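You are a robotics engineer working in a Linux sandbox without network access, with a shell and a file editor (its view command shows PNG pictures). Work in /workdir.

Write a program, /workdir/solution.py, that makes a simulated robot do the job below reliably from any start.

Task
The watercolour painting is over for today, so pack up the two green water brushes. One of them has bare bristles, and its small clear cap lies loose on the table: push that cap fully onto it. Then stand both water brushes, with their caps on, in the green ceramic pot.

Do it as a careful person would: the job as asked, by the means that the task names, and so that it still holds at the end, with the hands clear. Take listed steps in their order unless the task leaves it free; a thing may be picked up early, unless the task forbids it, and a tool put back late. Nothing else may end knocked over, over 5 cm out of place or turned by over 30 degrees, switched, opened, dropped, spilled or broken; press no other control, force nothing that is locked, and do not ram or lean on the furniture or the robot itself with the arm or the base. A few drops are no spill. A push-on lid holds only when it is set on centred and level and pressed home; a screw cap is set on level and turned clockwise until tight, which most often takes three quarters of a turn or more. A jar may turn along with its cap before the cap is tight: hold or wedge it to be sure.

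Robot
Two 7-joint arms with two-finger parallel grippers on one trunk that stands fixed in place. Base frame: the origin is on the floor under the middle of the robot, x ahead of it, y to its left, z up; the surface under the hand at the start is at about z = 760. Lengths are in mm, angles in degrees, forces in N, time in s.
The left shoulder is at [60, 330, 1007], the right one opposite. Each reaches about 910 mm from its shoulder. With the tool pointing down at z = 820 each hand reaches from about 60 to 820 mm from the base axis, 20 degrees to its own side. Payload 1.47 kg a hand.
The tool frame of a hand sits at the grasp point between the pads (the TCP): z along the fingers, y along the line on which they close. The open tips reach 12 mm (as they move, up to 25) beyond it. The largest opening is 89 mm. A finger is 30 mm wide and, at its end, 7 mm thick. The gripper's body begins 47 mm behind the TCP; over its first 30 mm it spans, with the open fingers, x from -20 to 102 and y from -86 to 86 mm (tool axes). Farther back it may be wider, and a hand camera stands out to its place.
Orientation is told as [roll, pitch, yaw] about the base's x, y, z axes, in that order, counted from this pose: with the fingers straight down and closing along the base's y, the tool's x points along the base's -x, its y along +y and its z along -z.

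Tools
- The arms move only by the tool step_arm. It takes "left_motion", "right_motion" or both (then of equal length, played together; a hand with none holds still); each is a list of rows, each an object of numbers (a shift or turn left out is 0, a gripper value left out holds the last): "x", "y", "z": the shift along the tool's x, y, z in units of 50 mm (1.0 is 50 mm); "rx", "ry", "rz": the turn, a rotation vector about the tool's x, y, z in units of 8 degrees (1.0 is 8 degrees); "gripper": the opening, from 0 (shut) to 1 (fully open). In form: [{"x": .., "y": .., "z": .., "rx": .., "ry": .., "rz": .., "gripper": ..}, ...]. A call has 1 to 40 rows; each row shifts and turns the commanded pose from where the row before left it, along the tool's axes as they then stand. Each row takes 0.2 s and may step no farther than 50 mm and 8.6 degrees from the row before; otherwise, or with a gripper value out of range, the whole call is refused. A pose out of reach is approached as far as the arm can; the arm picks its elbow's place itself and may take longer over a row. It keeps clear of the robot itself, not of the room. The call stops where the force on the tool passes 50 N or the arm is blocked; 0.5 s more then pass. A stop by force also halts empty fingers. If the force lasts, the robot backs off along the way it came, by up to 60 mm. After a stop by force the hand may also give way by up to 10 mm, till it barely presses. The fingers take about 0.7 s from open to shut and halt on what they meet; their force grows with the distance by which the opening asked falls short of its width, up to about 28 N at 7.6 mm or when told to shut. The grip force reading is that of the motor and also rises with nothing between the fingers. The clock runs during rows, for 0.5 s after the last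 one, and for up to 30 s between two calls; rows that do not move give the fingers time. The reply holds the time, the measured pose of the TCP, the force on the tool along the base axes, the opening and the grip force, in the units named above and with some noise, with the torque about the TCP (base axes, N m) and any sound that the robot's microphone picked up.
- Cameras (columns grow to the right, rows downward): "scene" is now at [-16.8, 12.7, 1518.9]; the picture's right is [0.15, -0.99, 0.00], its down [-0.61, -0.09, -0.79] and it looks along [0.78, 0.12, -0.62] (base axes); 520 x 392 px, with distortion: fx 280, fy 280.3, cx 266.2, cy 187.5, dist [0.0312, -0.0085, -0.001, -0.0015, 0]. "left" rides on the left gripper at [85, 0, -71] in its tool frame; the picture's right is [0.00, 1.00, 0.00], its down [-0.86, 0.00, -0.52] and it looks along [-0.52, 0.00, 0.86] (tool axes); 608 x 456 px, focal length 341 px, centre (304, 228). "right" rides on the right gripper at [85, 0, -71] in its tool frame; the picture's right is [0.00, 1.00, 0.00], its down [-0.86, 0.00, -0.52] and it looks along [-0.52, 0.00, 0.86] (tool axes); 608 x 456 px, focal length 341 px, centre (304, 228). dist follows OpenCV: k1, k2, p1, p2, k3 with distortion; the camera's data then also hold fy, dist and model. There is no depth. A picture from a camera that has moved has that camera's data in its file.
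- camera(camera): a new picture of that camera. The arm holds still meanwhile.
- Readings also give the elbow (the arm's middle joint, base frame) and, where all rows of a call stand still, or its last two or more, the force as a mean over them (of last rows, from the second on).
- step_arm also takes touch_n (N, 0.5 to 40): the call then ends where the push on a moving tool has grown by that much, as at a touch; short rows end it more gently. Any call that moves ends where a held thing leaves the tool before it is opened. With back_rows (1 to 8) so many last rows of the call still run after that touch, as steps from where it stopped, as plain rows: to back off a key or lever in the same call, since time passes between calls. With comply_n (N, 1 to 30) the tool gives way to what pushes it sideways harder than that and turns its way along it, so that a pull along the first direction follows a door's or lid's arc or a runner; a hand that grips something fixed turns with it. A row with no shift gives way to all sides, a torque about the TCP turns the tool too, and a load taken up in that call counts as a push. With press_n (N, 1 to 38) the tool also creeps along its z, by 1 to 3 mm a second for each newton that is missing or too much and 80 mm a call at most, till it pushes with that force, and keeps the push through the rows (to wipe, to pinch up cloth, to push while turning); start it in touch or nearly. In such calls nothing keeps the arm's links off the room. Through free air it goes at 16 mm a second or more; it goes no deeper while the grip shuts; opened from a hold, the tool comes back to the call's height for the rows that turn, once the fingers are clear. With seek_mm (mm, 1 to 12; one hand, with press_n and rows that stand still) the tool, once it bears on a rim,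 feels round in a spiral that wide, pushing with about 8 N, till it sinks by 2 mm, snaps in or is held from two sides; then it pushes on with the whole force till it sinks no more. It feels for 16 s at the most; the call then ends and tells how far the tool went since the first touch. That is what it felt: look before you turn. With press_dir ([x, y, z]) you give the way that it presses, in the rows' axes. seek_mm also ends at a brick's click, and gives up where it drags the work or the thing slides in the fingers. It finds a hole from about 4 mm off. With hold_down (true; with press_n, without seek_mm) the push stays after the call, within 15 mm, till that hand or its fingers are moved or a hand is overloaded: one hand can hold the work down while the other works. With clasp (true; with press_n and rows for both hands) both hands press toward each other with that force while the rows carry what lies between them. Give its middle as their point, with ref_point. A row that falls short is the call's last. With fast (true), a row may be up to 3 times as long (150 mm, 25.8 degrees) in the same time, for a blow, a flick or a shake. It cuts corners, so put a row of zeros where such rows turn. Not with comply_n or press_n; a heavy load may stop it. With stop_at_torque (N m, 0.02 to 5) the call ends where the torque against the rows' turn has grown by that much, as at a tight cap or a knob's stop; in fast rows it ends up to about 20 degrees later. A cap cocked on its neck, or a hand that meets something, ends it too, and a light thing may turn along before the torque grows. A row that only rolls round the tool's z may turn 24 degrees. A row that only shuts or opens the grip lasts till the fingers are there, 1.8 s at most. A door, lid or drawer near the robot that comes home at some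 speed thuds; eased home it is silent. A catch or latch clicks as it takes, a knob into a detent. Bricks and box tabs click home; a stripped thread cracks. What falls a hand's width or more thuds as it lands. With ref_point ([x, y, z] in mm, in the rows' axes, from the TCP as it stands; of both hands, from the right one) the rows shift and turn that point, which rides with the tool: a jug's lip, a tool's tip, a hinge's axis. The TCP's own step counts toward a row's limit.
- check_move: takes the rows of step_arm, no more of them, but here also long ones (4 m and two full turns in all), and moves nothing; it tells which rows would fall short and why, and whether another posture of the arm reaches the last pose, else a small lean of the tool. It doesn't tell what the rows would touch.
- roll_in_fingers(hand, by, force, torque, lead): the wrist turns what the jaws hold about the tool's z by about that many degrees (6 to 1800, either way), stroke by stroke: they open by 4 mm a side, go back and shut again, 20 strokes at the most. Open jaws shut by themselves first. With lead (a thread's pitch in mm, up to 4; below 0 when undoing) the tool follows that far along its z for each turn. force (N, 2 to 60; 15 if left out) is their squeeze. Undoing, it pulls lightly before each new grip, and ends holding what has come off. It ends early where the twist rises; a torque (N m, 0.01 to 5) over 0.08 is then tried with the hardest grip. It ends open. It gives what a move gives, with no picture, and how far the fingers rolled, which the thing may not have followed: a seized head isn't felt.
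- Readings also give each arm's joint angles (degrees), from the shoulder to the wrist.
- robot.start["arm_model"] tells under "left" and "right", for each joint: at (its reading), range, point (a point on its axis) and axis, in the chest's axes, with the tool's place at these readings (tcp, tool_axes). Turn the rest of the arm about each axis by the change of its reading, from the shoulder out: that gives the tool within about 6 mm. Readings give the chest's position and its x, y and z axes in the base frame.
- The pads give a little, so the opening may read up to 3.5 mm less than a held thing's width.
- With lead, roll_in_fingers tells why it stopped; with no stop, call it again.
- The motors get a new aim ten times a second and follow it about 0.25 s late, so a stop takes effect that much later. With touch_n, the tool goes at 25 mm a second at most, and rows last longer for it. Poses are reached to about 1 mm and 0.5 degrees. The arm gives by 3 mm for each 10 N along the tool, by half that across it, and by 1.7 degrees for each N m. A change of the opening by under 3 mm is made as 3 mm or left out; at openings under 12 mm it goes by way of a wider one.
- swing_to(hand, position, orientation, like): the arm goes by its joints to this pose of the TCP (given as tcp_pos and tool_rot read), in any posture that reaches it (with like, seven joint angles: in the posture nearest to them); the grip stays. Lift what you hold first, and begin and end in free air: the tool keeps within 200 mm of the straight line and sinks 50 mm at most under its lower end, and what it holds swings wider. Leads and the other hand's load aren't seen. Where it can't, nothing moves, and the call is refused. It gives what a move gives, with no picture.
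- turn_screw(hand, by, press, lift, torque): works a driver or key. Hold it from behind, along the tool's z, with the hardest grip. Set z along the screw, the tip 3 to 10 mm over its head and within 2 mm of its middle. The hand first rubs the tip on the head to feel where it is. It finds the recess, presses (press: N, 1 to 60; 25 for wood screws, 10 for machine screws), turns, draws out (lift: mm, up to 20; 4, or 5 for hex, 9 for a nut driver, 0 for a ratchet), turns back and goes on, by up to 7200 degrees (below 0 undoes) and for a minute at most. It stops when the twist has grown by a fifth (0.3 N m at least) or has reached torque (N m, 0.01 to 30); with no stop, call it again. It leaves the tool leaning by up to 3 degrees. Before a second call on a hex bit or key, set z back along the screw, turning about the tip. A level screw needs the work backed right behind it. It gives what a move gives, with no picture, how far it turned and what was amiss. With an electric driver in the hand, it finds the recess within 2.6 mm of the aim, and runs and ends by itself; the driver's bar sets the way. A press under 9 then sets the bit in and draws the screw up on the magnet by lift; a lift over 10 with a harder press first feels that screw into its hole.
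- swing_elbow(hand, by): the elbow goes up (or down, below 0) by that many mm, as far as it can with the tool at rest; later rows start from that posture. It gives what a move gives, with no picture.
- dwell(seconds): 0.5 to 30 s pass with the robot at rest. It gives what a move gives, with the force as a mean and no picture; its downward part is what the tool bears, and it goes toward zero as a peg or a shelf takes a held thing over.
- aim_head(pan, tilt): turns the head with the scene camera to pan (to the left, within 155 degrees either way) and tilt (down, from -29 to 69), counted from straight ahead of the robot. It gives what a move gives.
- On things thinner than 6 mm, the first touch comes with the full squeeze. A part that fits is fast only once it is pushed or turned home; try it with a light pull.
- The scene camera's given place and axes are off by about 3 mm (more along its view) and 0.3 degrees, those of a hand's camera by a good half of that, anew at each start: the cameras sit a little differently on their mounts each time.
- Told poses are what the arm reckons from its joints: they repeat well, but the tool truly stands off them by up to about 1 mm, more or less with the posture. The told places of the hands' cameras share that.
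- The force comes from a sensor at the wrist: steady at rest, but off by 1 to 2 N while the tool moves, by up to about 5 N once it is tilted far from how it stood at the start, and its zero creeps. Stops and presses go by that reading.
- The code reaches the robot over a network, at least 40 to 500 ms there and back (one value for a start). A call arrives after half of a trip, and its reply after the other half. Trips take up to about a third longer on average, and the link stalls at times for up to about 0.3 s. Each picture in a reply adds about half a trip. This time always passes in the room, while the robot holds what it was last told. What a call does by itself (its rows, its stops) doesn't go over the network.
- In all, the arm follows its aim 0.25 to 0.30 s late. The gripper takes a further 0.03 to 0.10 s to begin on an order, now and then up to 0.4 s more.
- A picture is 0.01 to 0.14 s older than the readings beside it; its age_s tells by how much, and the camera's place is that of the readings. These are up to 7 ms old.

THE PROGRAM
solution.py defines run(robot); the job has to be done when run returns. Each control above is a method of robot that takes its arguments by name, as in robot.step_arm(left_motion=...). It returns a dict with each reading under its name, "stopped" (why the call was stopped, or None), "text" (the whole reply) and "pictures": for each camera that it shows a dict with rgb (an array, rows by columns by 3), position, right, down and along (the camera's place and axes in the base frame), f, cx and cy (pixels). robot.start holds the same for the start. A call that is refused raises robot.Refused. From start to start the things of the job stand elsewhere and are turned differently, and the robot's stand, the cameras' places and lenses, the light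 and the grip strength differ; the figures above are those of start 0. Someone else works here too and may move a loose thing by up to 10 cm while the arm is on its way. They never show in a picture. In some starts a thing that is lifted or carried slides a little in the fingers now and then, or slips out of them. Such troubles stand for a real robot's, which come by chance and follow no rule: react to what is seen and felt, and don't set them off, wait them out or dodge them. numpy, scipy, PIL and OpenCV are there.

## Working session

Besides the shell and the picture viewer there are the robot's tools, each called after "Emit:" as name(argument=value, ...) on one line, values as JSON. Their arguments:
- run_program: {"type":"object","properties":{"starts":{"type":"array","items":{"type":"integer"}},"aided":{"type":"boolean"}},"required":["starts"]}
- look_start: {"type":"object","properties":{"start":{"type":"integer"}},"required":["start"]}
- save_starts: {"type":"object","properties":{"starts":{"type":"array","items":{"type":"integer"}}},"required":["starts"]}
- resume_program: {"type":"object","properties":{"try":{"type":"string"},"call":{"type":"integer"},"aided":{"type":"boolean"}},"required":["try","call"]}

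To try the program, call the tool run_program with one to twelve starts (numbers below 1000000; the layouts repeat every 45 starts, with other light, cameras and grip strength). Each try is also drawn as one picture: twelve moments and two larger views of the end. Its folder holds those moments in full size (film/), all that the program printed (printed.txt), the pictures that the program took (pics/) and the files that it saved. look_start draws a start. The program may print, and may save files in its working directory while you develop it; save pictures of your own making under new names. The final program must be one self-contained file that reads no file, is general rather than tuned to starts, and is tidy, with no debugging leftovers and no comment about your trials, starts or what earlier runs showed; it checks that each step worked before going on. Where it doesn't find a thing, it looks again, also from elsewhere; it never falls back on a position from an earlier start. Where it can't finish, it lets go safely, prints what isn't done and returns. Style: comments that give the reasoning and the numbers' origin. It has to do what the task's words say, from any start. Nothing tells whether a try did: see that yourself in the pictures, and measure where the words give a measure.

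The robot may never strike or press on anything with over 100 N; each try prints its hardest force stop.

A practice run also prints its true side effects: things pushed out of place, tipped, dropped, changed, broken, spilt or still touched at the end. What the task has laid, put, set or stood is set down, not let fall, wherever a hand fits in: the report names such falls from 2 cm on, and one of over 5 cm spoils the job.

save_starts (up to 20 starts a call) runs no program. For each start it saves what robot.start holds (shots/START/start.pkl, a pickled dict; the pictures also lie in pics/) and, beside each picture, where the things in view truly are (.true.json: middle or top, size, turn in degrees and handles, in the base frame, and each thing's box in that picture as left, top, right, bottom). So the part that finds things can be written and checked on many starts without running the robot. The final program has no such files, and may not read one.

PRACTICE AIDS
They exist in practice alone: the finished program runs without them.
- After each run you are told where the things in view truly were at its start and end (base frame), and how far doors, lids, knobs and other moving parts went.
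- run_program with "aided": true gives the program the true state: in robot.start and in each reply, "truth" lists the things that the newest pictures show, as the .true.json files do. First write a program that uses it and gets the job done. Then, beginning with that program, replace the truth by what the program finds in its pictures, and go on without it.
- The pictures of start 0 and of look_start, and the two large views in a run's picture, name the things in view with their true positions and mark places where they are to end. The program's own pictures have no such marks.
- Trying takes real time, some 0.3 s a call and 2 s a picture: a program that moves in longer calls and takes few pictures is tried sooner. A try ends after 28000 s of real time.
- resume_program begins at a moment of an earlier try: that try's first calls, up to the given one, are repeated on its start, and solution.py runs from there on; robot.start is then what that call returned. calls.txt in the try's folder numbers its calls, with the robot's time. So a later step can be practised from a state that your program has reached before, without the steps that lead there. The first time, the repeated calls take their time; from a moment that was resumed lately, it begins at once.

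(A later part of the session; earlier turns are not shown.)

```bash
cd /workdir; cat src/60_cap.py src/70_pot.py dev/harness.py dev/truecap.py
```

```text
    # -- putting the cap on

    def cap_pose(self, cap_hand, holder, gap, back=0.0):
        """Pose of the cap's hand with the mouth that far from its seat, or drawn back from there.

        The hands stand a quarter turn apart round the brush, so that
        each camera sees the sideways error to which the other is blind.
        """
        brush = self.held[OTHER[cap_hand]].rod.in_base(holder)
        pointing = SIDE[cap_hand] * holder.R[:, 1]
        return pose_for(self.held[cap_hand].rod, Rod(brush.at(SEAT + gap) - back * pointing, brush.way), pointing)

    def showing_pose(self, cap_hand, holder, back=0.0):
        """Pose of the cap's hand that shows the mouth to the other hand's camera, beside the bristles."""
        shown = Rod(np.array([60, -(28 + back) * SIDE[cap_hand], 42]), turn(Y, -60) @ X)
        return pose_for(self.held[cap_hand].rod, shown.in_base(holder), SIDE[cap_hand] * holder.R[:, 1])

    def plan_meeting(self, brush_hand, cap_hand):
        """Pose of the brush's hand for the capping: low, so that what slips doesn't fall far."""
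        side = SIDE[cap_hand]
        options = []
        # With the brush aslant, neither wrist has to bring its camera round to the robot's side.
        for x, y, z, (direction, roll) in itertools.product(
                (440, 500, 560), range(-160, 161, 80), (870, 910, 960, 1010), ((135, 20), (135, 45))):
            seat, way = np.array([x, y, z], float), heading(direction * side)
            holder = pose_for(self.held[brush_hand].rod, Rod(seat - SEAT * way, way), turn(way, roll * side) @ -Z)
            poses = [self.showing_pose(cap_hand, holder, 60), self.cap_pose(cap_hand, holder, 45, 28),
                     self.cap_pose(cap_hand, holder, 0)]
            points = self.scene.points(seat, 400)
            work = [(brush_hand, holder)] + [(cap_hand, pose) for pose in poses]
            if all(room(pose, 30, self.held[hand], points) > 30 for hand, pose in work):
                over_pot = max(0, 150 - np.linalg.norm((seat - self.scene.pot)[:2]))
                options.append(((z - TABLE) / 60 + over_pot / 30 + abs(y) / 400, poses, holder))
        options = [(cost + self.rig.arms[brush_hand].posture([holder])[0], poses, holder)
                   for cost, poses, holder in sorted(options, key=lambda option: option[0])[:30]]
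        best = first_reachable(self.rig.arms[cap_hand], options)
        if best is None:
            raise Trouble("there is no room to bring the hands together")
        return best[2]

    def measure_cap(self, brush_hand, cap_hand):
        """Its own camera gives the line of sight to the mouth; the other, how deep it sits in the fingers."""
        rig, cap = self.rig, self.held[cap_hand]
        self.check_hold(cap_hand)
        view = self.check_hold(brush_hand).within(rig.pose(cap_hand))
        across = unit(np.cross(Z, view.eye - cap.rod.start))
        seen, score = fit_rod(ring_likeness, view, cap.rod, 0, (9 * Z, 7 * across))
        if score < 0.45:
            raise Trouble("the cap's mouth can't be made out")
        sight = cap.rod.start - EYE - rig.mounts[cap_hand]
        cap.rod = Rod(cap.rod.start + sight * (seen.start[2] - cap.rod.start[2]) / sight[2], cap.rod.way)

    def check_grips(self, brush_hand, cap_hand):
        """Both must still lie so that the pads bear the push and keep out of the way."""
        cap, brush = self.held[cap_hand].rod, self.held[brush_hand].rod
        if not (PAD_HALF - 3.5 < cap.start[0] < PAD_HALF + 7 and cap.start[2] < PAD_TIP - 2.5 and abs(cap.way[2]) < 0.25):
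            raise Trouble("the cap has shifted in the fingers")
        middle = -brush.start @ brush.way
        if not (50 < middle < 80 and brush.at(middle)[2] < PAD_TIP - 2 and abs(brush.way[2]) < 0.3):
            raise Trouble("the brush has shifted in the fingers")

    def measure_brush(self, brush_hand, cap_hand):
        """From the cap's camera, which sees bristles and mouth in one picture, and from the side."""
        cap, brush = self.held[cap_hand], self.held[brush_hand]
        view = self.rig.look(cap_hand)
        cap.rod, ring = fit_rod(ring_likeness, view.within(view.tool), cap.rod, 0, (3 * X, 2 * Y))
        brush.rod, score = fit_rod(brush_likeness, view.within(self.rig.pose(brush_hand)), brush.rod, SEAT,
                                   (5 * X, 8 * Z), (0.1 * Z,), first=4000)
        if min(ring, score) < 0.25:
            raise Trouble("the brush can't be made out before the cap")

    def gap(self, brush_hand, cap_hand):
        brush, cap = (self.held[hand].rod.in_base(self.rig.pose(hand)) for hand in (brush_hand, cap_hand))
        return float((cap.start - brush.at(SEAT)) @ brush.way)

    def thread(self, brush_hand, cap_hand):
        """Line the two up and slip the cap over the bristles; tells whether it got as far as its seat."""
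        rig = self.rig
        clear = BRUSH_LENGTH - SEAT + 9
        rig.settle(cap_hand, self.showing_pose(cap_hand, rig.pose(brush_hand)))
        self.measure_cap(brush_hand, cap_hand)
        self.check_grips(brush_hand, cap_hand)
        holder = rig.pose(brush_hand)
        rig.settle(cap_hand, self.cap_pose(cap_hand, holder, clear + 6, 28), self.cap_pose(cap_hand, holder, clear))
        self.measure_brush(brush_hand, cap_hand)
        holder = rig.pose(brush_hand)
        rig.settle(cap_hand, self.cap_pose(cap_hand, holder, clear - 4), within=0.5)
        # The rim catches on the bristles about 27 mm before the seat, on the nib
        # at 9 to 13 and on the spigot at 6 or 7; only a touch later than that is the seat.
        for _ in range(2):
            rig.move(cap_hand, self.cap_pose(cap_hand, holder, -4), step=4, touch_n=3.5)
            if self.gap(brush_hand, cap_hand) < 4.5:
                return True
        self.draw_apart(brush_hand, cap_hand)
        return False

    def draw_apart(self, brush_hand, cap_hand):
        holder, clear = self.rig.pose(brush_hand), BRUSH_LENGTH - SEAT + 15
        self.rig.move(cap_hand, self.cap_pose(cap_hand, holder, clear), self.cap_pose(cap_hand, holder, clear, 30), step=20)

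    def press(self, line, unloaded, wanted):
        """Push the hands together along the line (or pull) until the force is as wanted, or the cap clicks.

        A wrist gives about 0.4 mm and 0.13 degrees for each newton, which would cock
        the cap; so the force goes up 3 N at a time, and each step puts both hands back in line.
        """
        rig = self.rig
        (cap_hand, _), (brush_hand, _) = line.poses.items()
        for _ in range(24):
            force = (rig.read(cap_hand, "wrist_force") - unloaded) @ line.way
            if abs(wanted - force) < 0.7:
                break
            step = np.clip(0.45 * (wanted - force), -2.5, 1.6)
            motions = {}
            for (hand, start), sign in zip(line.poses.items(), (-1, 1)):
                now = rig.pose(hand)
                goal = start.shifted(line.way * ((now.p - start.p) @ line.way + sign * step))
                motions[hand + "_motion"] = rows_along([now, goal]) + [{}]
            reply = rig.call("step_arm", **motions)
            if reply["stopped"] or wanted > force and "click" in str(reply.get("heard")):
                break
            if self.gap(brush_hand, cap_hand) > 8:
                break
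        return (rig.read(cap_hand, "wrist_force") - unloaded) @ line.way

    def put_cap_on(self, brush_hand, cap_hand):
        rig = self.rig
        holder = self.plan_meeting(brush_hand, cap_hand)
        self.travel(brush_hand, holder)
        self.travel(cap_hand, self.showing_pose(cap_hand, holder, 60), self.cap_pose(cap_hand, holder, 45, 28),
                    self.cap_pose(cap_hand, holder, 0), beside=True)
        if not any(self.thread(brush_hand, cap_hand) for _ in range(3)):
            raise Trouble("the cap does not go over the bristles")
        rig.call("dwell", seconds=0.5)
        line = Line(self.held[brush_hand].rod.in_base(rig.pose(brush_hand)).way,
                    {hand: rig.pose(hand) for hand in (cap_hand, brush_hand)})
        unloaded = rig.read(cap_hand, "wrist_force")
        # Push fits take up to about 35 N, and come off from 5 N on; the robot stops at 50 N.
        self.press(line, unloaded, 41)
        pulled = self.press(line, unloaded, -3.5)
        self.press(line, unloaded, 0)
        if pulled > -2.5:
            self.draw_apart(brush_hand, cap_hand)
            raise Trouble("the cap does not hold")
        rod = self.held[brush_hand].rod.in_base(rig.pose(brush_hand))
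        self.held[cap_hand] = Thing(CAPPED, rod.in_tool(rig.pose(cap_hand)))
        self.let_go(brush_hand)
        now = rig.pose(brush_hand)
        rig.move(brush_hand, now.shifted(-70 * now.R[:, 2]))
        self.check_hold(cap_hand)

    # -- standing a brush in the pot

    def plan_standing(self, hand):
        """Poses over the pot, in it and drawn back, and the brush as it then stands.

        It goes in tail first and leaning, so that it has only a few millimetres
        to tip onto the rim, and so that the hand stays above the rim.
        """
        pot, held = self.scene.pot, self.held[hand]
        points = self.scene.points(pot, 330)
        options = []
        for direction, lean, aside, turned in itertools.product(
                range(0, 360, 15), (20, 12), (0, 12, -12, 20, -20), (0, 40, -40)):
            toward, pointing = heading(direction), heading(direction + turned)
            way = turn(np.cross(Z, toward), lean) @ Z
            # At the rim, 26 mm from the middle leaves the collar 4 mm of air.
            at_rim = pot + aside * np.cross(Z, toward) + np.sqrt(26 ** 2 - aside ** 2) * toward
            rod = Rod(at_rim - way * (POT_RIM - POT_FLOOR) / way[2], way)
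            pose = pose_for(held.rod, rod, pointing)
            poses = [pose.shifted(115 * Z), pose, pose.shifted(-45 * pose.R[:, 2])]
            gap = min(clearance(p, 24, points, 18) for p in poses[1:])
            swept = rod.at(np.arange(0, 150, 8.0)) + np.arange(0, 150, 8.0)[:, None, None] * Z
            for other in self.scene.standing:
                gap = min(gap, other.rod.distance(swept, other.kind.length).min() - 13)
            # A hand that comes from its own side leaves the other side to the hand that watches.
            cost = ((18 - gap) / 6 + max(0, 5 - gap) + abs(aside) / 40 + abs(turned) / 120 + (20 - lean) / 20
                    + 1.5 * (1 + pointing[1] * SIDE[hand]))
            options.append((cost, poses, rod))
        best = first_reachable(self.rig.arms[hand], options)
        if best is None:
            raise Trouble(f"the {hand} hand finds no way into the pot")
        return best[1:]

    def stand(self, hand):
        rig, scene, watcher = self.rig, self.scene, OTHER[hand]
        poses, rod = self.plan_standing(hand)
        # The hand over the pot can't see it, so the other one watches from across it.
        post = first_reachable(rig.arms[watcher], [
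            (abs(turned) / 60, [viewpoint(scene.pot + 30 * Z, bearing(poses[0].R[:, 2]) + turned, 50, 340)])
            for turned in range(-90, 91, 30)])
        self.travel(hand, *poses)
        if post:
            self.travel(watcher, *post[1], beside=True)
            pot, score = find_pot(rig.look(watcher), scene.pot)
            if score < 0.45 or np.linalg.norm(pot - scene.pot) > 6:
                self.last_seen["pot"], scene.pot = scene.pot, None
                raise Trouble("the pot is no longer where it was")
        self.check_hold(hand)
        goal = pose_for(self.held[hand].rod, rod, poses[1].R[:, 2])
        rig.settle(hand, goal.shifted(115 * Z), within=1.5)
        early = self.feel_down(hand, goal, -Z)
        if early > 10:
            rig.move(hand, goal.shifted(115 * Z), step=20)
            raise Trouble(f"the brush met something {early:.0f} mm above the pot's floor")
        self.let_go(hand)
        scene.standing.append(Thing(CAPPED, rod))
        now = rig.pose(hand)
        rig.move(hand, now.shifted(-45 * now.R[:, 2]), now.shifted(100 * Z - 45 * now.R[:, 2]), step=15)
        self.look_into_pot()

    def look_into_pot(self):
        pair = self.pair_over(self.scene.pot, 380)

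    # -- the whole job

    def step(self):
        """Do whatever comes next, going by what is known now."""
        scene = self.scene
        holder = next((hand for hand in HANDS if self.held[hand]), None)
        brushes = scene.brushes()
        unsure = [brush for brush in brushes if not brush.seen_closely]
        bare = [brush for brush in brushes if brush.kind is BARE]
        caps = [thing for thing in scene.lying if thing.kind is CAP]
        if scene.pot is None:
            self.search("pot", lambda: scene.pot is not None, 420)
        elif holder:
            self.stand(holder)
        elif len(brushes) + len(scene.standing) < 2:
            self.search("brush", lambda: len(scene.brushes()) + len(scene.standing) == 2, 380)
        elif unsure:
            self.inspect(unsure[0].middle())
            if unsure[0] in scene.lying:
                self.lose(unsure[0], unsure[0].middle())
        elif bare and not caps:
            self.search("cap", lambda: any(thing.kind is CAP for thing in scene.lying), 270)
        elif bare:
            cap_hand = "left" if caps[0].middle()[1] > bare[0].middle()[1] else "right"
            if self.take_properly([(OTHER[cap_hand], bare[0]), (cap_hand, caps[0])]):
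                self.put_cap_on(OTHER[cap_hand], cap_hand)
        else:
            self.take_properly([(self.hand_for(brushes[0].middle() + scene.pot), brushes[0])])

    def recover(self):
        """After a trouble: note what has slipped out, and lay down what is half done."""
        for hand in HANDS:
            thing = self.held[hand]
            if thing and self.rig.grip(hand, 0) < 5:
                self.held[hand] = None
                self.lose(thing, thing.rod.in_base(self.rig.pose(hand)).at(thing.kind.length / 2))
        for hand in HANDS:
            if self.held[hand] and self.held[hand].kind is not CAPPED:
                self.lay_down(hand)

    def work(self):
        self.survey()
        for _ in range(40):
            try:
                self.step()
            except Trouble as trouble:
                print(f"Trying again: {trouble}.")
                self.recover()
            if len(self.scene.standing) == 2:
                return
        raise Missing("it did not come off in many tries")


def run(robot):
    job = Job(robot)
    job.work()
    for hand in HANDS:
        job.park(hand)


# ======== development harness (not part of the final program)
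import pickle,time,inspect,traceback
_real_run=run
_C='painting water brush cap';_P='painting water brush';_S='spare water brush';_POT='brush pot'
_D=dict(T={},log=[],n=0,out=open('trace.txt','w'))
def _say(*a):
    print(f"[{_D['n']} {_D['rig'].state['time']:.0f}]",*a,file=_D['out'],flush=True)
def _tax(t):
    a=np.radians(t['yaw']-90);k=np.radians(t['tilt'])
    return np.array([np.cos(a)*np.sin(k),np.sin(a)*np.sin(k),np.cos(k)])
np.set_printoptions(suppress=True,precision=2,linewidth=170)
_call=Rig.call
def call(self,tool,**k):
    _D['rig']=self
    r=_call(self,tool,**k); _D['n']+=tool!='check_move'
    if tool=='check_move' and 'fall short' in r['text']: _say('CHECK',r['text'][:200])
    if r.get('stopped') and 'as much as was asked' not in r['stopped']: _say('STOP',r['stopped'])
    if r.get('heard'): _say('HEARD',r['heard'])
    if tool=='camera':
        h=k['camera']; job=_D.get('job'); tag=[f.function for f in inspect.stack()[2:5]]
        for t in r.get('truth') or []:
            if 'centre' in t and t['name'] in (_C,_P,_S,_POT): _D['T'][t['name']]=t
        _D['log'].append(dict(n=_D['n'],tag=tag[0],stack=tag,hand=h,pic=r['pictures'][h],truth=r.get('truth'),poses={x:tuple(self.pose(x)) for x in HANDS},width={x:self.width(x) for x in HANDS},
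            held={x:t and (t.kind.name,tuple(t.rod)) for x,t in job.held.items()},mounts=dict(self.mounts),pot=job.scene.pot,
            lying=[(t.kind.name,tuple(t.rod)) for t in job.scene.lying],standing=[tuple(t.rod) for t in job.scene.standing]))
    return r
Rig.call=call
def _wrap(name,after=None):
    f=getattr(Job,name)
    def g(self,*a,**k):
        _D['job']=self; t0=time.process_time()
        r=f(self,*a,**k)
        _say(name,*(x for x in a if isinstance(x,(str,int,float))),after(self,r,*a) if after else '',*([f'cpu {time.process_time()-t0:.1f}'] if time.process_time()-t0>3 else []))
        return r
    setattr(Job,name,g)
def _rod(t): return f"{t.kind.name} {t.rod.start.round(1)} {t.rod.way.round(3)}"
def _held(j,h):
    t=j.held[h]
    if t is None: return ''
    p=j.rig.pose(h); c=t.rod.at(19 if t.kind is CAP else 74); o=f"{t.kind.name} c{c.round(1)} w{t.rod.way.round(3)} {j.rig.width(h)}"
    T=[x for n,x in _D['T'].items() if n in ((_C,) if t.kind is CAP else (_P,_S))]
    if T: o+=f" true{min((p.to_tool(x['centre']) for x in T),key=np.linalg.norm).round(1)}"
    return o
_fit=fit_rod
def fit_rod(likeness,*a,**k):
    r=_fit(likeness,*a,**k); who=[f.name for f in traceback.extract_stack(limit=3)[:2]]
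    if 'find_brushes' not in who and '<genexpr>' not in who and 'find_caps' not in who and 'find_standing' not in who: _D.setdefault('sc',[]).append(round(r[1],2))
    return r
def _sc(): return _D.pop('sc',[])
_wrap('survey',lambda j,r:f"{j.rig.mounts} pot {j.scene.pot} {[_rod(t) for t in j.scene.lying]} clutter {len(j.scene.clutter)}")
_wrap('inspect',lambda j,r,*a:f"{a[0].round()} {[_rod(t) for t in j.scene.lying]}")
_wrap('plan_grasp',lambda j,r,h,t:f"{t.kind.name} cost {r.cost:.1f} proper {r.proper} {t.rod.in_tool(r.poses[1]).start.round(1)} z{r.poses[1].R[:,2].round(2)}")
_wrap('sight',lambda j,r,h,t:f"{_rod(t)} {_sc()}")
_wrap('feel_down',lambda j,r,*a:f"early {r:.1f}")
_wrap('check_hold',lambda j,r,h:f"{_held(j,h)} {_sc()}")
_wrap('lay_down',lambda j,r,h:_rod(j.scene.lying[-1]))
_wrap('plan_meeting',lambda j,r,*a:f"{r.p.round()} z{r.R[:,2].round(2)}")
_wrap('measure_cap',lambda j,r,a,b:f"{_held(j,b)} {_sc()}")
_wrap('measure_brush',lambda j,r,a,b:f"{_held(j,a)} | {_held(j,b)} {_sc()}")
_wrap('gap',lambda j,r,a,b:f"{r:.1f} F{j.rig.pose(b).R.T@j.rig.read(b,'wrist_force')} w {j.rig.width(a)} {j.rig.width(b)}")
_wrap('press',lambda j,r,*a:f"{r:.1f}")
_wrap('plan_standing',lambda j,r,h:f"foot {(r[1].start-j.scene.pot).round()} way {r[1].way.round(2)} z{r[0][0].R[:,2].round(2)}")
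_wrap('look_into_pot',lambda j,r:f"{[_rod(t) for t in j.scene.standing]}")
_wrap('park'); _wrap('recover')
def run(robot):
    _D['T'].update({t['name']:t for t in robot.start.get('truth') or [] if 'centre' in t and t['name'] in (_C,_P,_S,_POT)})
    try: _D.get('main',_real_run)(robot)
    finally: pickle.dump(_D['log'],open('log.pkl','wb'))
def note_caps(self,pair,points,not_caps):
    t=_D['T'].get(_C)
    if t and pair[0].shows(np.array(t['centre'])) and t['centre'][2]<775:
        a=_tax(t); self.lying=[x for x in self.lying if x.kind is not CAP]+[Thing(CAP,lying_cap(t['centre']-19*a,bearing(a)),True)]; self.forget_own()
Scene.note_caps=note_caps
```

```bash
cd /workdir; cat src/20_vision.py src/30_things.py; cat dev/data.py dev/lib.py dev/mont.py; ls dev runs
```

```text
# ----------------------------------------------------------------- pictures

# The hand camera in its tool frame, from the robot's description.
EYE = np.array([85.0, 0.0, -70.0])
LENS = np.array([[0, 1, 0], [-0.856, 0, -0.517], [-0.517, 0, 0.856]]).T  # right, down, along
FINGER_ROW = 272  # open fingers reach up to about this row of the picture


def sample(image, pixels):
    flat = pixels.reshape(-1, pixels.shape[-2], 2).astype(np.float32)
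    values = cv2.remap(image, flat, None, cv2.INTER_LINEAR)
    return values.reshape(pixels.shape[:-1] + image.shape[2:])


def best_fit(score, spread, first=1500):
    """Numbers near zero with the highest score, and that score.

    Each round draws its trials round the best of the round before
    (the cross-entropy method); the first round covers the whole spread.
    """
    random = np.random.default_rng(0)
    spread = np.array(spread, float)
    trials = random.uniform(-spread, spread, (first, len(spread)))
    trials[0] = 0
    for _ in range(9):
        values = score(trials)
        elite = trials[np.argsort(-values)[:16]]
        covariance = np.cov(elite.T) + np.diag((spread / 300) ** 2)
        drawn = random.multivariate_normal(np.zeros(len(spread)), covariance, 288)
        trials = np.vstack([elite, np.tile(elite, (18, 1)) + 0.6 * drawn])
    return elite[0], float(values.max())


class View:
    """A hand camera's picture with its geometry; mount is the camera's error in the tool frame."""

    def __init__(self, picture, mount):
        self.rgb = np.asarray(picture["rgb"])
        # The blur evens out grain and the differing sharpness of the cameras.
        self.soft = cv2.GaussianBlur(self.rgb.astype(np.float32), (0, 0), 0.8)
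        self.line_maps = {}
        self.R = np.stack([picture[k] for k in ("right", "down", "along")], 1).astype(float)
        R = self.R @ LENS.T
        self.tool = Pose(np.array(picture["position"]) - R @ EYE, R)
        self.eye = self.tool.to_base(EYE + mount)
        self.f = float(picture["f"])
        # OpenCV counts from the middle of the first pixel, the robot from its corner.
        self.centre = np.array([picture["cx"], picture["cy"]]) - 0.5

    def within(self, pose):
        """The same picture, told in the frame of a tool."""
        view = copy.copy(self)
        view.eye, view.R = pose.to_tool(self.eye), pose.R.T @ self.R
        return view

    def project(self, points):
        d = (points - self.eye) @ self.R
        return self.centre + self.f * d[..., :2] / np.maximum(d[..., 2:], 1.0)

    def colours(self, points):
        return sample(self.soft, self.project(points))

    def lines(self, width):
        """Above 0 on thin pale lines of about this half width in pixels, below 0 on dark ones."""
        width = round(width * 4) / 4
        if width not in self.line_maps:
            blue = self.rgb[..., 2].astype(np.float32)
            fine, coarse = (cv2.GaussianBlur(blue, (0, 0), k * width) for k in (1, 2.5))
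            self.line_maps[width] = fine - coarse
        return self.line_maps[width]

    def pixel(self, point):
        """Millimetres that a pixel covers at this point."""
        return float((point - self.eye) @ self.R[:, 2]) / self.f

    def shows(self, points, last_row=FINGER_ROW):
        column, row = np.moveaxis(self.project(points), -1, 0)
        return (column > 2) & (column < self.rgb.shape[1] - 3) & (row > 2) & (row < last_row)

    def onto_level(self, pixels, z):
        d = (np.asarray(pixels, float) - self.centre) / self.f
        rays = np.concatenate([d, np.ones_like(d[..., :1])], -1) @ self.R.T
        return self.eye + rays * (z - self.eye[2]) / rays[..., 2:]


def mount_error(views):
    """How far a camera sits off its told place, from the outline of its open fingertips.

    The fingers stay black while the table passes behind them, so the brightest
    value of each pixel over several pictures gives a clean outline.
    """
    view = views[0].within(views[0].tool)
    brightest = np.max([v.soft.max(2) for v in views], 0)
    # Four edges of a fully open pad: two ends of each, and the way out of the pad.
    edges = np.array([[(15.2, 47, 11.2), (15.2, 50.5, 11.2), (0, 0, 1)],
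                      [(15.2, 51.4, 10), (15.2, 51.4, 4), (0, 1, 0)],
                      [(12, 44.4, 10.7), (-12, 44.4, 10.7), (0, -0.7, 0.7)],
                      [(-13.8, 44.4, 8), (-13.8, 44.4, -9), (0, -1, 0)]])
    edges = np.vstack([edges, edges * [1, -1, 1]])
    points = np.linspace(edges[:, 0], edges[:, 1], 6).reshape(-1, 3)
    out = 0.6 * np.tile(edges[:, 2], (6, 1))

    def score(errors):
        outer, inner = (sample(brightest, view.project(points + k * out - errors[:, None])) for k in (1, -1))
        return np.tanh((outer - inner) / 100).mean(1)

    return best_fit(score, [5, 5, 5])[0]


def relief(a, b):
    """Points of the table and of what stands on it, from two pictures taken side by side.

    Both are redrawn on the table's plane, a pixel to the millimetre; there a thing
    of height h is offset between them by base * h / (height of the cameras - h).
    """
    base = np.linalg.norm((b.eye - a.eye)[:2])
    along = unit((b.eye - a.eye) * [1, 1, 0])
    across = np.cross(along, Z)
    width = a.rgb.shape[1]
    corners = a.onto_level([(0, 0), (width, 0), (0, FINGER_ROW), (width, FINGER_ROW)], TABLE)
    u, w = corners @ along, corners @ across
    grid = (np.arange(u.min() - 64, u.max())[None, :, None] * along
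            + np.arange(w.min(), w.max())[:, None, None] * across + TABLE * Z)
    matcher = cv2.StereoSGBM_create(-16, 80, 5, P1=600, P2=3000, disp12MaxDiff=1, uniquenessRatio=12,
                                    speckleWindowSize=80, speckleRange=1, mode=cv2.STEREO_SGBM_MODE_HH4)
    offset = matcher.compute(*(sample(v.rgb, v.project(grid)) for v in (a, b))).astype(np.float32) / 16
    # Matching fattens near things by half its window; erosion takes that back, and specks too.
    offset = np.where(offset < -16, np.nan, cv2.erode(np.where(offset < -16, 99, offset), np.ones((3, 3))))
    grid, offset = grid[::2, ::2], offset[::2, ::2]
    points = grid + (a.eye - grid) * (offset / (base + offset))[..., None]
    # Near the edge of either picture the true match may lie outside it.
    inside = a.shows(grid - 4 * along) & b.shows(grid + 4 * along) & b.shows(grid - 24 * along)
    points = points[inside & np.isfinite(offset)]
    return points[b.shows(points)]


# ------------------------------------------------------------------- things

# Sizes measured in close pictures. Along a brush, s counts from its tail:
# mint barrel, brown collar with two beige bands, spigot, black nib, bristles.
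BRUSH_OUTLINE = np.array([(0, 4.3), (55, 8.2), (72, 9.2), (80, 8.2), (84, 6.5), (115, 6.5), (117, 4.8),
                          (123, 4.8), (124, 3.5), (130, 2.7), (131, 2.0), (141, 2.0), (148, 0.4)]).T
BARREL_END, BANDS, SEAT, BRUSH_LENGTH = 93.0, (99.0, 109.0), 116.0, 148.0
CAP_OUTLINE = np.array([(0, 6.5), (38, 4.5)]).T
CAP_LENGTH, RING_RADIUS = 38.0, 5.8  # a frosted ring lines its mouth
POT_INNER, POT_OUTER, POT_FLOOR, POT_RIM = 37.0, 41.5, TABLE + 7, TABLE + 100


def lying_brush(tail, direction):
    """It rests on its tail and its belly, so the tip points 3 degrees up."""
    return Rod(np.r_[tail[:2], TABLE + 4.4], unit(heading(direction) + 0.052 * Z))


def lying_cap(mouth, direction):
    return Rod(np.r_[mouth[:2], TABLE + 6.5], unit(heading(direction) - 0.052 * Z))


def mint(colours):
    """Green over red: about 50 on a barrel, 25 on the pot, below 0 on wood."""
    red, green, blue = np.moveaxis(colours, -1, 0)
    return green - red - np.maximum(blue - green, 0)


def around(view, rods, s, aside, toward=0.0):
    """Points at s along each of many rods, aside of its axis and toward the camera."""
    s, aside, toward = (k.reshape(1, -1, 1) for k in np.broadcast_arrays(s, aside, toward))
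    start, way = (np.reshape(k, (-1, 1, 3)) for k in rods)
    across = unit(np.cross(way, view.eye - start))
    return start + s * way + aside * across + toward * np.cross(across, way)


def probe(view, rods, *where):
    return view.colours(around(view, rods, *where))


def across_outline(view, rods, outline, s, gap):
    """Colour just inside the outline less colour just outside it, on both sides."""
    sides, radius = np.array([[-1], [1]]), np.interp(s, *outline)
    return probe(view, rods, s, sides * (radius - gap)) - probe(view, rods, s, sides * (radius + gap))


def half_round(view, rods, s, radius):
    """Colours on the near side of the rods, once across at each s."""
    angles = np.radians([[-35], [-12], [12], [35]])
    colours = probe(view, rods, s, radius * np.sin(angles), radius * np.cos(angles))
    return colours.reshape(len(colours), len(angles), -1, 3)


def brush_likeness(view, rods, gap):
    """About 0.7 where the rods lie on a brush in full view, 0.2 or less elsewhere."""
    barrel = mint(across_outline(view, rods, BRUSH_OUTLINE, np.arange(4, 92, 5), gap + 0.6))
    head = across_outline(view, rods, BRUSH_OUTLINE, np.r_[95:115:3, 119, 121, 126, 128, 135, 139], gap)
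    ends = mint(half_round(view, rods, [BARREL_END - gap, BARREL_END + gap], 6.5)).mean(1)
    tail = mint(probe(view, rods, [1 + gap, -1 - gap], 0))
    band = half_round(view, rods, np.add.outer([0, -3.2, 3.2], BANDS).ravel(), 6.5).mean((1, 3))
    return (0.35 * np.tanh(barrel / 40).mean(1)
            + 0.25 * np.tanh(np.linalg.norm(head, axis=-1) / 90).mean(1)
            + 0.12 * np.tanh((ends[:, 0] - ends[:, 1]) / 50)
            + 0.08 * np.tanh((tail[:, 0] - tail[:, 1]) / 50)
            + 0.20 * np.tanh((band[:, :2] - np.maximum(band[:, 2:4], band[:, 4:])) / 50).mean(1))


def ring_likeness(view, rods, gap):
    """Near 1 where a thin pale line runs all round the mouths of the rods."""
    angles = np.radians(np.arange(7.5, 360, 15))
    points = around(view, rods, 0.0, RING_RADIUS * np.sin(angles), RING_RADIUS * np.cos(angles))
    lines = view.lines(max(0.8, 0.6 / view.pixel(points[0, 0])))
    return np.tanh(sample(lines, view.project(points)) / 8).mean(1)


def cap_likeness(view, rods, gap):
    """The ring, and a body that is greyer and more glinting than the table beside it."""
    s = np.arange(5, 36, 3)
    radius = np.interp(s, *CAP_OUTLINE)
    step = across_outline(view, rods, CAP_OUTLINE, s, gap + 0.6)
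    tint = np.tanh((step[..., 2] - step[..., 0]) / 10).mean(1)
    lines = view.lines(0.8)
    inside, beside = (np.tanh(np.abs(sample(lines, view.project(around(view, rods, s, aside)))) / 6).mean(1)
                      for aside in (radius * np.linspace(-1, 1, 7)[:, None],
                                    (radius + 2 * gap + 1) * np.array([[-1], [1]])))
    return 0.5 * ring_likeness(view, rods, gap) + 0.25 * tint + 0.4 * (inside - beside)


def fit_rod(likeness, view, guess, pivot, shifts=(), swings=(), first=1500):
    """The rod near the guess that looks most like the thing, and its score.

    The rod's point at s = pivot may move by up to each of the shifts,
    and its direction may change by up to each of the swings.
    """
    basis = np.array([np.r_[k, 0, 0, 0] for k in shifts] + [np.r_[0, 0, 0, k] for k in swings])
    gap = max(0.7, 1.3 * view.pixel(guess.at(pivot)))

    def rods(trials):
        change = trials @ basis
        way = unit(guess.way + change[..., 3:])
        return Rod(guess.at(pivot) + change[..., :3] - pivot * way, way)

    best, score = best_fit(lambda trials: likeness(view, rods(trials), gap), np.ones(len(basis)), first)
    return rods(best), score


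def fit_lying(likeness, view, guess, pivot, shift, swing):
    side = np.cross(Z, guess.way)
    return fit_rod(likeness, view, guess, pivot, (shift * X, shift * Y), (swing * side,))


def find_brushes(view):
    """Brushes that lie on the table, each with its score: long mint blobs that fit the model."""
    red, green, blue = np.moveaxis(view.soft + 8, -1, 0)
    mask = (green > 1.2 * red) & (green > 0.97 * blue) & (green < 1.4 * blue) & (green > 45)
    mask = cv2.morphologyEx(mask.astype(np.uint8), cv2.MORPH_CLOSE, np.ones((3, 3)))
    count, labels, stats, _ = cv2.connectedComponentsWithStats(mask)
    found = []
    for label in np.flatnonzero(stats[1:, cv2.CC_STAT_AREA] > 200) + 1:
        points = view.onto_level(np.argwhere(labels == label)[:, ::-1], TABLE + 8)
        middle = points.mean(0)
        _, spread, directions = np.linalg.svd(points - middle, full_matrices=False)
        length, width = spread[:2] * np.sqrt(12 / len(points))  # of a bar with this spread
        if 55 < length < 115 and 9 < width < 30:
            # The barrel's centroid lies 51 mm from the tail; either end may be the tail.
            guesses = [lying_brush(middle - 51 * way, bearing(way)) for way in (directions[0], -directions[0])]
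            rod, score = max((fit_lying(brush_likeness, view, g, 51, 12, 0.1) for g in guesses), key=lambda f: f[1])
            if score > 0.35:
                found.append((rod, score))
    return found


def find_caps(pair, points, brushes):
    """Places where a loose cap may lie, each with its score.

    Clear plastic shows too little in one picture to be told from paint and drawings,
    so it must also stand a few millimetres proud, with bare table round it.
    """
    corner = points[:, :2].min(0) - 60
    column, row = ((points[:, :2] - corner) / 2).round().astype(int).T
    height = points[:, 2] - np.median(points[np.abs(points[:, 2] - TABLE) < 6, 2])
    proud, flat, seen = (np.zeros((row.max() + 30, column.max() + 30), np.float32) for _ in range(3))
    on_brush = np.any([rod.distance(points, 155) < 12 for rod in brushes] + [height > np.inf], 0)
    proud[row, column] = np.clip(height / 3 - 0.3, 0, 1) * (height < 15) * ~on_brush
    flat[row, column] = np.maximum(np.clip(2 - np.abs(height) / 2, 0, 1), on_brush)
    seen[row, column] = 1
    proud, flat = (cv2.blur(k, (3, 3)) / np.maximum(cv2.blur(seen, (3, 3)), 0.4) for k in (proud, flat))

    def stands_proud(rods):
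        def mean(raster, s, aside):
            across = np.cross(Z, rods.way)[:, None] * np.reshape(aside, (-1, 1))
            places = rods.start[:, None] + rods.way[:, None] * np.reshape(s, (-1, 1)) + across
            return sample(raster, (places[..., :2] - corner) / 2).mean(1)
        oval = heading(np.arange(0, 360, 20.0))
        return mean(proud, np.arange(0, 38, 4), 0) + mean(flat, 19 + 34 * oval[:, 0], 18 * oval[:, 1]) - 1

    def score(view, rods, gap):
        return np.mean([cap_likeness(v, rods, gap) for v in pair], 0)

    mouths = np.c_[np.argwhere(cv2.dilate(proud, np.ones((3, 3))) > 0.4)[:, ::-1] * 2 + corner]
    mouths = np.c_[mouths, np.full(len(mouths), TABLE + 6.5)]
    found = []
    for direction in range(0, 360, 12):
        rods = Rod(mouths, np.tile(lying_cap(Z, direction).way, (len(mouths), 1)))
        values = stands_proud(rods)
        rods = Rod(*(k[values > 0.15] for k in rods))
        if len(rods.start):
            values = values[values > 0.15] / 2 + score(None, rods, 1.0)
            found += [(Rod(rods.start[i], rods.way[i]), values[i]) for i in np.argsort(-values)[:40]]
    best = []
    for rod, value in sorted(found, key=lambda f: -f[1]):
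        if all(np.linalg.norm(rod.at(19) - other.at(19)) > 20 for other, _ in best):
            best.append((rod, value))
    return best[:4]


def ring_on_brush(view, rod):
    """How pale a brush is at its seat: 1 or more under a cap's ring, about 0 when bare.

    Counted in the blue channel, from the brown of the collar (0) to the beige of its bands (1).
    """
    s = np.arange(95, 118.6, 0.5)
    # The second darkest of four probes across: glints and the background don't count.
    blue = np.sort(half_round(view, rod, s, 6.3)[0, ..., 2], 0)[1]
    brown, beige = blue[s < 113].min(), blue[s < 112].max()
    return float((blue[s > 114].max() - brown) / max(beige - brown, 10))


def pot_likeness(view, centres, gap):
    """Mean over the rim: a green ring, paler than the inside and unlike what lies beyond."""
    round_ = heading(np.arange(0, 360, 10.0))
    middle = (POT_INNER + POT_OUTER) / 2
    inner, rim, outer = (view.colours(centres[:, None] + r * round_)
                         for r in (POT_INNER - gap - 1, middle, POT_OUTER + gap + 1))
    greenish = np.clip(mint(rim) / (rim[..., 1] + 10) / 0.12, -1, 1)
    paler = np.tanh((rim - inner).mean(-1) / 25)
    unlike = np.tanh(np.linalg.norm(rim - outer, axis=-1) / 50)
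    return (np.minimum(greenish, paler) * 0.7 + np.minimum(greenish, unlike) * 0.3).mean(1)


def find_pot(view, near=None):
    """Middle of the pot's rim and its score, from the whole picture or within 130 mm of a point."""
    if near is None:
        pixels = np.mgrid[10:view.rgb.shape[1]:3, 10:view.rgb.shape[0]:3].reshape(2, -1).T
        centres = view.onto_level(pixels, POT_RIM)
    else:
        centres = near + np.mgrid[-130:131:3, -130:131:3, 0:1].reshape(3, -1).T
    # Only places with green on most of the rim need the full test.
    rim = view.colours(centres[:, None] + 39 * heading(np.arange(0, 360, 45.0)))
    centres = centres[np.argsort(-np.clip(mint(rim), 0, 10).sum(1))[:2500]]
    gap = view.pixel(centres[0])
    rough = centres[np.argmax(pot_likeness(view, centres, gap))]
    shift, score = best_fit(lambda t: pot_likeness(view, rough + t @ [X, Y], gap), [4, 4], 200)
    return rough + shift @ [X, Y], score


@dataclass(frozen=True, eq=False)
class Kind:
    """What the job needs to know of a cap, a bare brush or a capped one."""
    name: str
    outline: np.ndarray
    lying: object  # its rod when it lies on the table
    likeness: object
    least: float  # the likeness from which a close picture is taken to show it
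    holds: tuple  # places s for the middle of the pads; the first is the one to work with
    facing: int  # 1 if the hand's camera is then on the side of growing s
    lean: float  # degrees that the working grip may lean along the thing
    roll: float  # and round it

    @property
    def length(self):
        return self.outline[0, -1]

    def radius(self, s):
        """The greatest under pads that are centred at s."""
        return np.interp(s + np.linspace(-15, 15, 7), *self.outline).max()


# The cap is held with its mouth 1 mm inside the pads' edge, so that its widest part bears
# and nothing stands in the brush's way. The bare brush is held on its belly, where the push
# wedges it tighter. A capped brush is held by its cap, the only part that stays above
# the pot's rim. Each time the camera is on the side where the work is.
CAP = Kind("cap", CAP_OUTLINE, lying_cap, cap_likeness, 0.6, (14, 10, 6, 2, 19, 24, 29), -1, 0, 0)
BARE = Kind("bare brush", BRUSH_OUTLINE, lying_brush, brush_likeness, 0.4, (66, 52, 38, 100), 1, 8, 7)
CAPPED = Kind("capped brush", np.c_[BRUSH_OUTLINE[:, :5], CAP_OUTLINE + [[SEAT], [0]]],
              lying_brush, brush_likeness, 0.4, (128, 100, 66, 52, 38), -1, 16, 14)


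@dataclass(eq=False)
class Thing:
    kind: Kind
    rod: Rod  # in the base frame; in the tool's while it is held
    seen_closely: bool = False

    def middle(self):
        return self.rod.at(self.kind.length / 2)

    def surface(self):
        s = np.arange(0, self.kind.length + 1, 3.0)
        frame = axes(self.rod.way, np.cross(self.rod.way, [1, 2, 3]))
        ring = heading(np.arange(0, 360, 45.0))[:, :2] @ frame[:, 1:].T
        return (self.rod.at(s)[:, None] + np.interp(s, *self.kind.outline)[:, None, None] * ring).reshape(-1, 3)
import sys,pickle,glob,numpy as np,cv2
sys.path.insert(0,'/workdir/dev')
from mont import mont
C='painting water brush cap';P='painting water brush';S='spare water brush';POT='brush pot';SC='spare water brush cap'
def logs(pat):
    return {f.split('/')[-2]:pickle.load(open(f,'rb')) for f in sorted(glob.glob('/workdir/runs/%s/log.pkl'%pat))}
def get(L,tag,hand=None,k=-1):
    r=[e for e in L if e['tag']==tag and hand in (None,e['hand'])]
    return r[k] if r else None
def tr(e,name):
    return next((t for t in e['truth'] or [] if t['name']==name and 'centre' in t),None)
def tax(t):
    a=np.radians(t['yaw']-90);k=np.radians(t['tilt'])
    return np.array([np.cos(a)*np.sin(k),np.sin(a)*np.sin(k),np.cos(k)])
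def patch(v,o,u,w,ur,wr,res):
    a=np.arange(ur[0],ur[1],res);b=np.arange(wr[0],wr[1],res)
    X=np.array(o,float)+a[None,:,None]*np.array(u,float)+b[:,None,None]*np.array(w,float)
    uv=v.project(X).astype(np.float32)
    return cv2.remap(v.rgb,uv[...,0],uv[...,1],cv2.INTER_CUBIC)
import glob as _g
for _f in sorted(_g.glob('/workdir/src/[0-4]*.py')): exec(compile(open(_f).read(),_f,'exec'))
from data import *
import time
np.set_printoptions(suppress=True,precision=2,linewidth=170)
def mounts(L):
    return {h:mount_error([View(e['pic'],np.zeros(3)) for e in L if e['hand']==h and e['tag'].startswith(('survey','look'))]) for h in HANDS}
import sys,cv2,numpy as np
def mont(ims,cols=2,out='/workdir/v.png',scale=1,labels=None):
    ims=[cv2.imread(i) if isinstance(i,str) else i for i in ims]
    ims=[cv2.cvtColor(i,cv2.COLOR_GRAY2BGR) if i.ndim==2 else i for i in ims]
    ims=[cv2.resize(i,None,fx=scale,fy=scale,interpolation=cv2.INTER_CUBIC if scale>1 else cv2.INTER_AREA) for i in ims]
    h=max(i.shape[0] for i in ims);w=max(i.shape[1] for i in ims)
    rows=(len(ims)+cols-1)//cols
    M=np.zeros((rows*h,cols*w,3),np.uint8)
    for k,i in enumerate(ims):
        M[k//cols*h:k//cols*h+i.shape[0],k%cols*w:k%cols*w+i.shape[1]]=i
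        if labels: cv2.putText(M,str(labels[k]),(k%cols*w+3,k//cols*h+14),0,0.45,(0,255,255),1)
    cv2.imwrite(out,M)
if __name__=='__main__':
    import os
    a=sys.argv[1:]
    mont(a[3:],int(a[1]),'/workdir/'+a[0],float(a[2]),[os.path.basename(x) for x in a[3:]])
dev:
collect.py
core_old.py
data.py
harness.py
kin0.py
lib.py
lib0.py
mont.py
probe1.py
rig0.py
t1.py
t10.py
t11.py
t2.py
t3.py
t4.py
t5.py
t6.py
t7.py
t8.py
t9.py
truecap.py
vis0.py

runs:
002_start1
005_start33
006_start33
007_start33
008_start33
009_start33
010_start33
011_start0
011_start1
011_start13
011_start4
011_start7
011_start9
012_start0
012_start1
012_start2
012_start3
012_start4
012_start6
013_start0
014_start6
```

```bash
cd /workdir; grep -n "CHECK" runs/014_start6/trace.txt | head -5; sed -n 1,140p runs/014_start6/calls.txt | cut -c1-170 | sed -n 80,100p; ls runs/014_start6; ls runs/014_start6/film
```

```text
32:[89 188] CHECK left hand would fall short: row 3, 4 (row 3: the arm would meet the other arm; short by 152.0 mm and 13.0 degrees; no clear posture reaches the last pose from here)
49:[127 253] CHECK left hand would fall short: row 3, 4 (row 3: the arm would meet the other arm; short by 190.0 mm and 34.0 degrees; no clear posture reaches the last pose from here; it does with the tool turned by [-1
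66:[164 319] CHECK left hand would fall short: row 3, 4 (row 3: the arm would meet the other arm; short by 148.0 mm and 18.0 degrees; no clear posture reaches the last pose from here)
83:[200 382] CHECK left hand would fall short: row 3, 4 (row 3: the arm would meet the other arm; short by 192.0 mm and 35.0 degrees; no clear posture reaches the last pose from here; it does with the tool turned by [-1
100:[236 446] CHECK left hand would fall short: row 3, 4 (row 3: the arm would meet the other arm; short by 146.0 mm and 18.0 degrees; no clear posture reaches the last pose from here)
80 116.8 s camera
81 119.0 s check_move
82 121.3 s step_arm
83 124.2 s step_arm
84 125.5 s step_arm
85 126.8 s step_arm
86 128.4 s step_arm
87 129.2 s check_move
88 133.7 s step_arm
89 134.9 s step_arm
90 135.3 s check_move
91 139.2 s step_arm
92 140.6 s step_arm
93 140.9 s camera
94 142.4 s step_arm
95 142.7 s camera
96 144.3 s step_arm
97 145.6 s step_arm
98 146.9 s step_arm
99 148.9 s step_arm
100 150.2 s step_arm
calls.txt
film
film.png
log.pkl
pics
printed.txt
solution.py
trace.txt
00_0s.png
01_52s.png
02_128s.png
03_200s.png
04_385s.png
05_590s.png
06_813s.png
07_1002s.png
08_1373s.png
09_1689s.png
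10_2188s.png
11_2420s.png
```

```bash
cd /workdir; cat dev/collect.py; grep -n "def " dev/core_old.py dev/rig0.py | head -50
```

```text
C='painting water brush cap';P='painting water brush';S='spare water brush';POT='brush pot'
def tr(r,name):
    return next((t for t in r['truth'] if t['name']==name and 'centre' in t),None)
def run(robot):
    g=Rig(robot); T={t['name']:t for t in robot.start['truth'] if 'centre' in t}; held=set()
    def pic(h,tag):
        r=g.pic(h,tag)
        for t in r['truth']:
            if 'centre' not in t: continue
            n=t['name']
            if n in T and 'magnet' not in n and 'handle' not in n and n not in held and np.linalg.norm(np.subtract(t['centre'],T[n]['centre']))>3: print('MOVED',g.state['time'],tag,n,T[n]['centre'],t['centre'],T[n].get('yaw'),t.get('yaw'),t.get('tilt'))
            T[n]=t
        return r
    def pair(h,pose,tag,b=40,sw=False):
        y=pose.R[:,1]
        (g.swing(h,[pose.shifted(-y*b/2)]) if sw else g.line(h,pose.shifted(-y*b/2))); pic(h,tag+'a')
        g.line(h,pose.shifted(y*b/2)); pic(h,tag+'b')
    def rel(h,n,tag,k=None):
        r=pic(h,tag); t=tr(r,n); k=k or h; print(tag,g.state['time'],t and g.pose(k).to_tool(t['centre']).round(1),g.state[k+'_gripper_width'],g.state[k+'_grasp_force'])
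    for h in HANDS: pair(h,nadir(540,220*SIDE[h],450,0),'survey',80,True)
    c=T[S]['centre']; pair('left',nadir(c[0],c[1],270,0),'lookS',70)
    c=T[P]['centre']; pair('right',nadir(c[0],c[1],270,0),'lookP',70)
    h='right'
    for k in range(3):
        t=T[P]; a=tax(t); R=axes(a*[1,1,0],-Z); p=np.array(t['centre'])-8*a; p[2]=785
        G=Pose(p,R)
        g.swing(h,[G.shifted(140*Z),G]); g.grip(h,36); pic(h,'aboveP')
        if np.linalg.norm(np.subtract(T[P]['centre'],t['centre']))>4: continue
        g.line(h,G.shifted(35*Z)); pic(h,'nearP')
        if np.linalg.norm(np.subtract(T[P]['centre'],t['centre']))<4: break
        g.line(h,G.shifted(140*Z))
    g.line(h,G.shifted(-6*Z),step=5,touch_n=3); g.line(h,g.pose(h).shifted(Z)); print('z',g.pose(h).p[2]); g.grip(h,0); held.add(P)
    g.line(h,G.shifted(140*Z)); rel(h,P,'heldP1')
    h='left'
    for k in range(3):
        t=T[C]; m=unit(-tax(t)*[1,1,0])
        for lean in (0,5,10,15,20,25):
            R=turn(np.cross(m,Z),lean)@axes(m,-Z); p=np.array(t['centre'])+m*19; p[2]=TABLE
            low=R@[-15,0,25]; p=p-m*(13.5+ (R@[0,0,18])@m); p[2]=TABLE-low[2]
            G=Pose(p,R)
            if g.arms[h].posture([G.shifted(130*Z),G]): break
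        print('lean',lean)
        g.swing(h,[G.shifted(130*Z),G]); g.grip(h,18.5); pic(h,'aboveC')
        if np.linalg.norm(np.subtract(T[C]['centre'],t['centre']))>4: continue
        g.line(h,G.shifted(60*Z)); pic(h,'midC')
        g.line(h,G.shifted(25*Z)); pic(h,'nearC')
        if np.linalg.norm(np.subtract(T[C]['centre'],t['centre']))<4: break
        g.line(h,G.shifted(130*Z))
    g.line(h,G.shifted(-6*Z),step=5,touch_n=3); g.line(h,g.pose(h).shifted(0.7*Z)); print('z',g.pose(h).p[2]-G.p[2]); g.grip(h,0); held.add(C)
    g.line(h,g.pose(h).shifted(135*Z)); rel(h,C,'heldC1')
    pot=np.array(T[POT]['centre'])
    M=np.array([480,0,960.]); a=heading(135.)
    Rr=turn(a,20)@axes(a,-Z)
    PR=Pose(M-Rr@[50,0,17.6],Rr)
    Rl=turn(a,-70)@turn(np.cross(-a,Z),lean)@axes(-a,-Z)
    mouth=np.array([14,0,18.]); PL=Pose(M+40*a-Rl@mouth,Rl)
    s=np.sign(-Rl[:,2]@Rr[:,1]); Rm=turn(Rr[:,1],-45)@Rl
    if (Rm[:,0]@Rr[:,2])>0: Rm=turn(Rr[:,1],45)@Rl
    PM=Pose(PR.to_base([62,16*s,45])-Rm@mouth,Rm); away=s*Rr[:,1]
    g.swing('right',[PR]); rel('right',P,'ownP')
    g.swing('left',[PM.shifted(70*away),PM,PL]); g.line('left',PM); rel('right',C,'crossC','left'); rel('left',C,'ownC0')
    g.line('left',PM.shifted(30*away)); g.line('left',PL.shifted(30*away)); g.line('left',PL); rel('left',C,'crossP'); rel('right',P,'ownP2')
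dev/core_old.py:24:def unit(v):
dev/core_old.py:28:def heading(degrees):
dev/core_old.py:34:def bearing(v):
dev/core_old.py:38:def turn(axis, degrees):
dev/core_old.py:46:def rotation_vector(matrix):
dev/core_old.py:50:def axes(x, z):
dev/core_old.py:60:    def to_base(self, points):
dev/core_old.py:63:    def to_tool(self, points):
dev/core_old.py:66:    def shifted(self, by):
dev/core_old.py:73:    def at(self, s):
dev/core_old.py:76:    def in_tool(self, pose):
dev/core_old.py:79:    def in_base(self, pose):
dev/core_old.py:88:    def __init__(self, start, hand):
dev/core_old.py:100:    def forward(self, q):
dev/core_old.py:110:    def solve(self, goal, q):
dev/core_old.py:128:    def strain(q):
dev/core_old.py:133:    def posture(self, poses):
dev/core_old.py:153:    def __init__(self, picture):
dev/core_old.py:161:    def project(self, points):
dev/core_old.py:165:    def rays(self, pixels):
dev/core_old.py:169:    def onto_level(self, pixels, z):
dev/rig0.py:3:    def __init__(s,robot):
dev/rig0.py:5:    def call(s,name,**k):
dev/rig0.py:10:    def pose(s,h): return Pose(np.array(s.state[h+'_tcp_pos']),Rotation.from_euler('xyz',s.state[h+'_tool_rot'],degrees=True).as_matrix()@TOOL_DOWN)
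dev/rig0.py:11:    def rows(s,h,goal,step=40,n=None):
dev/rig0.py:15:    def line(s,h,goal,step=40,**k):
dev/rig0.py:17:    def grip(s,h,w): s.call('step_arm',**{h+'_motion':[{'gripper':w/89}]}); return s.state[h+'_gripper_width']
dev/rig0.py:18:    def swing(s,h,poses):
dev/rig0.py:23:    def pic(s,h,tag):
dev/rig0.py:28:def nadir(x,y,H,az):
dev/rig0.py:31:def tr(r,name):
dev/rig0.py:33:def tax(t):
```

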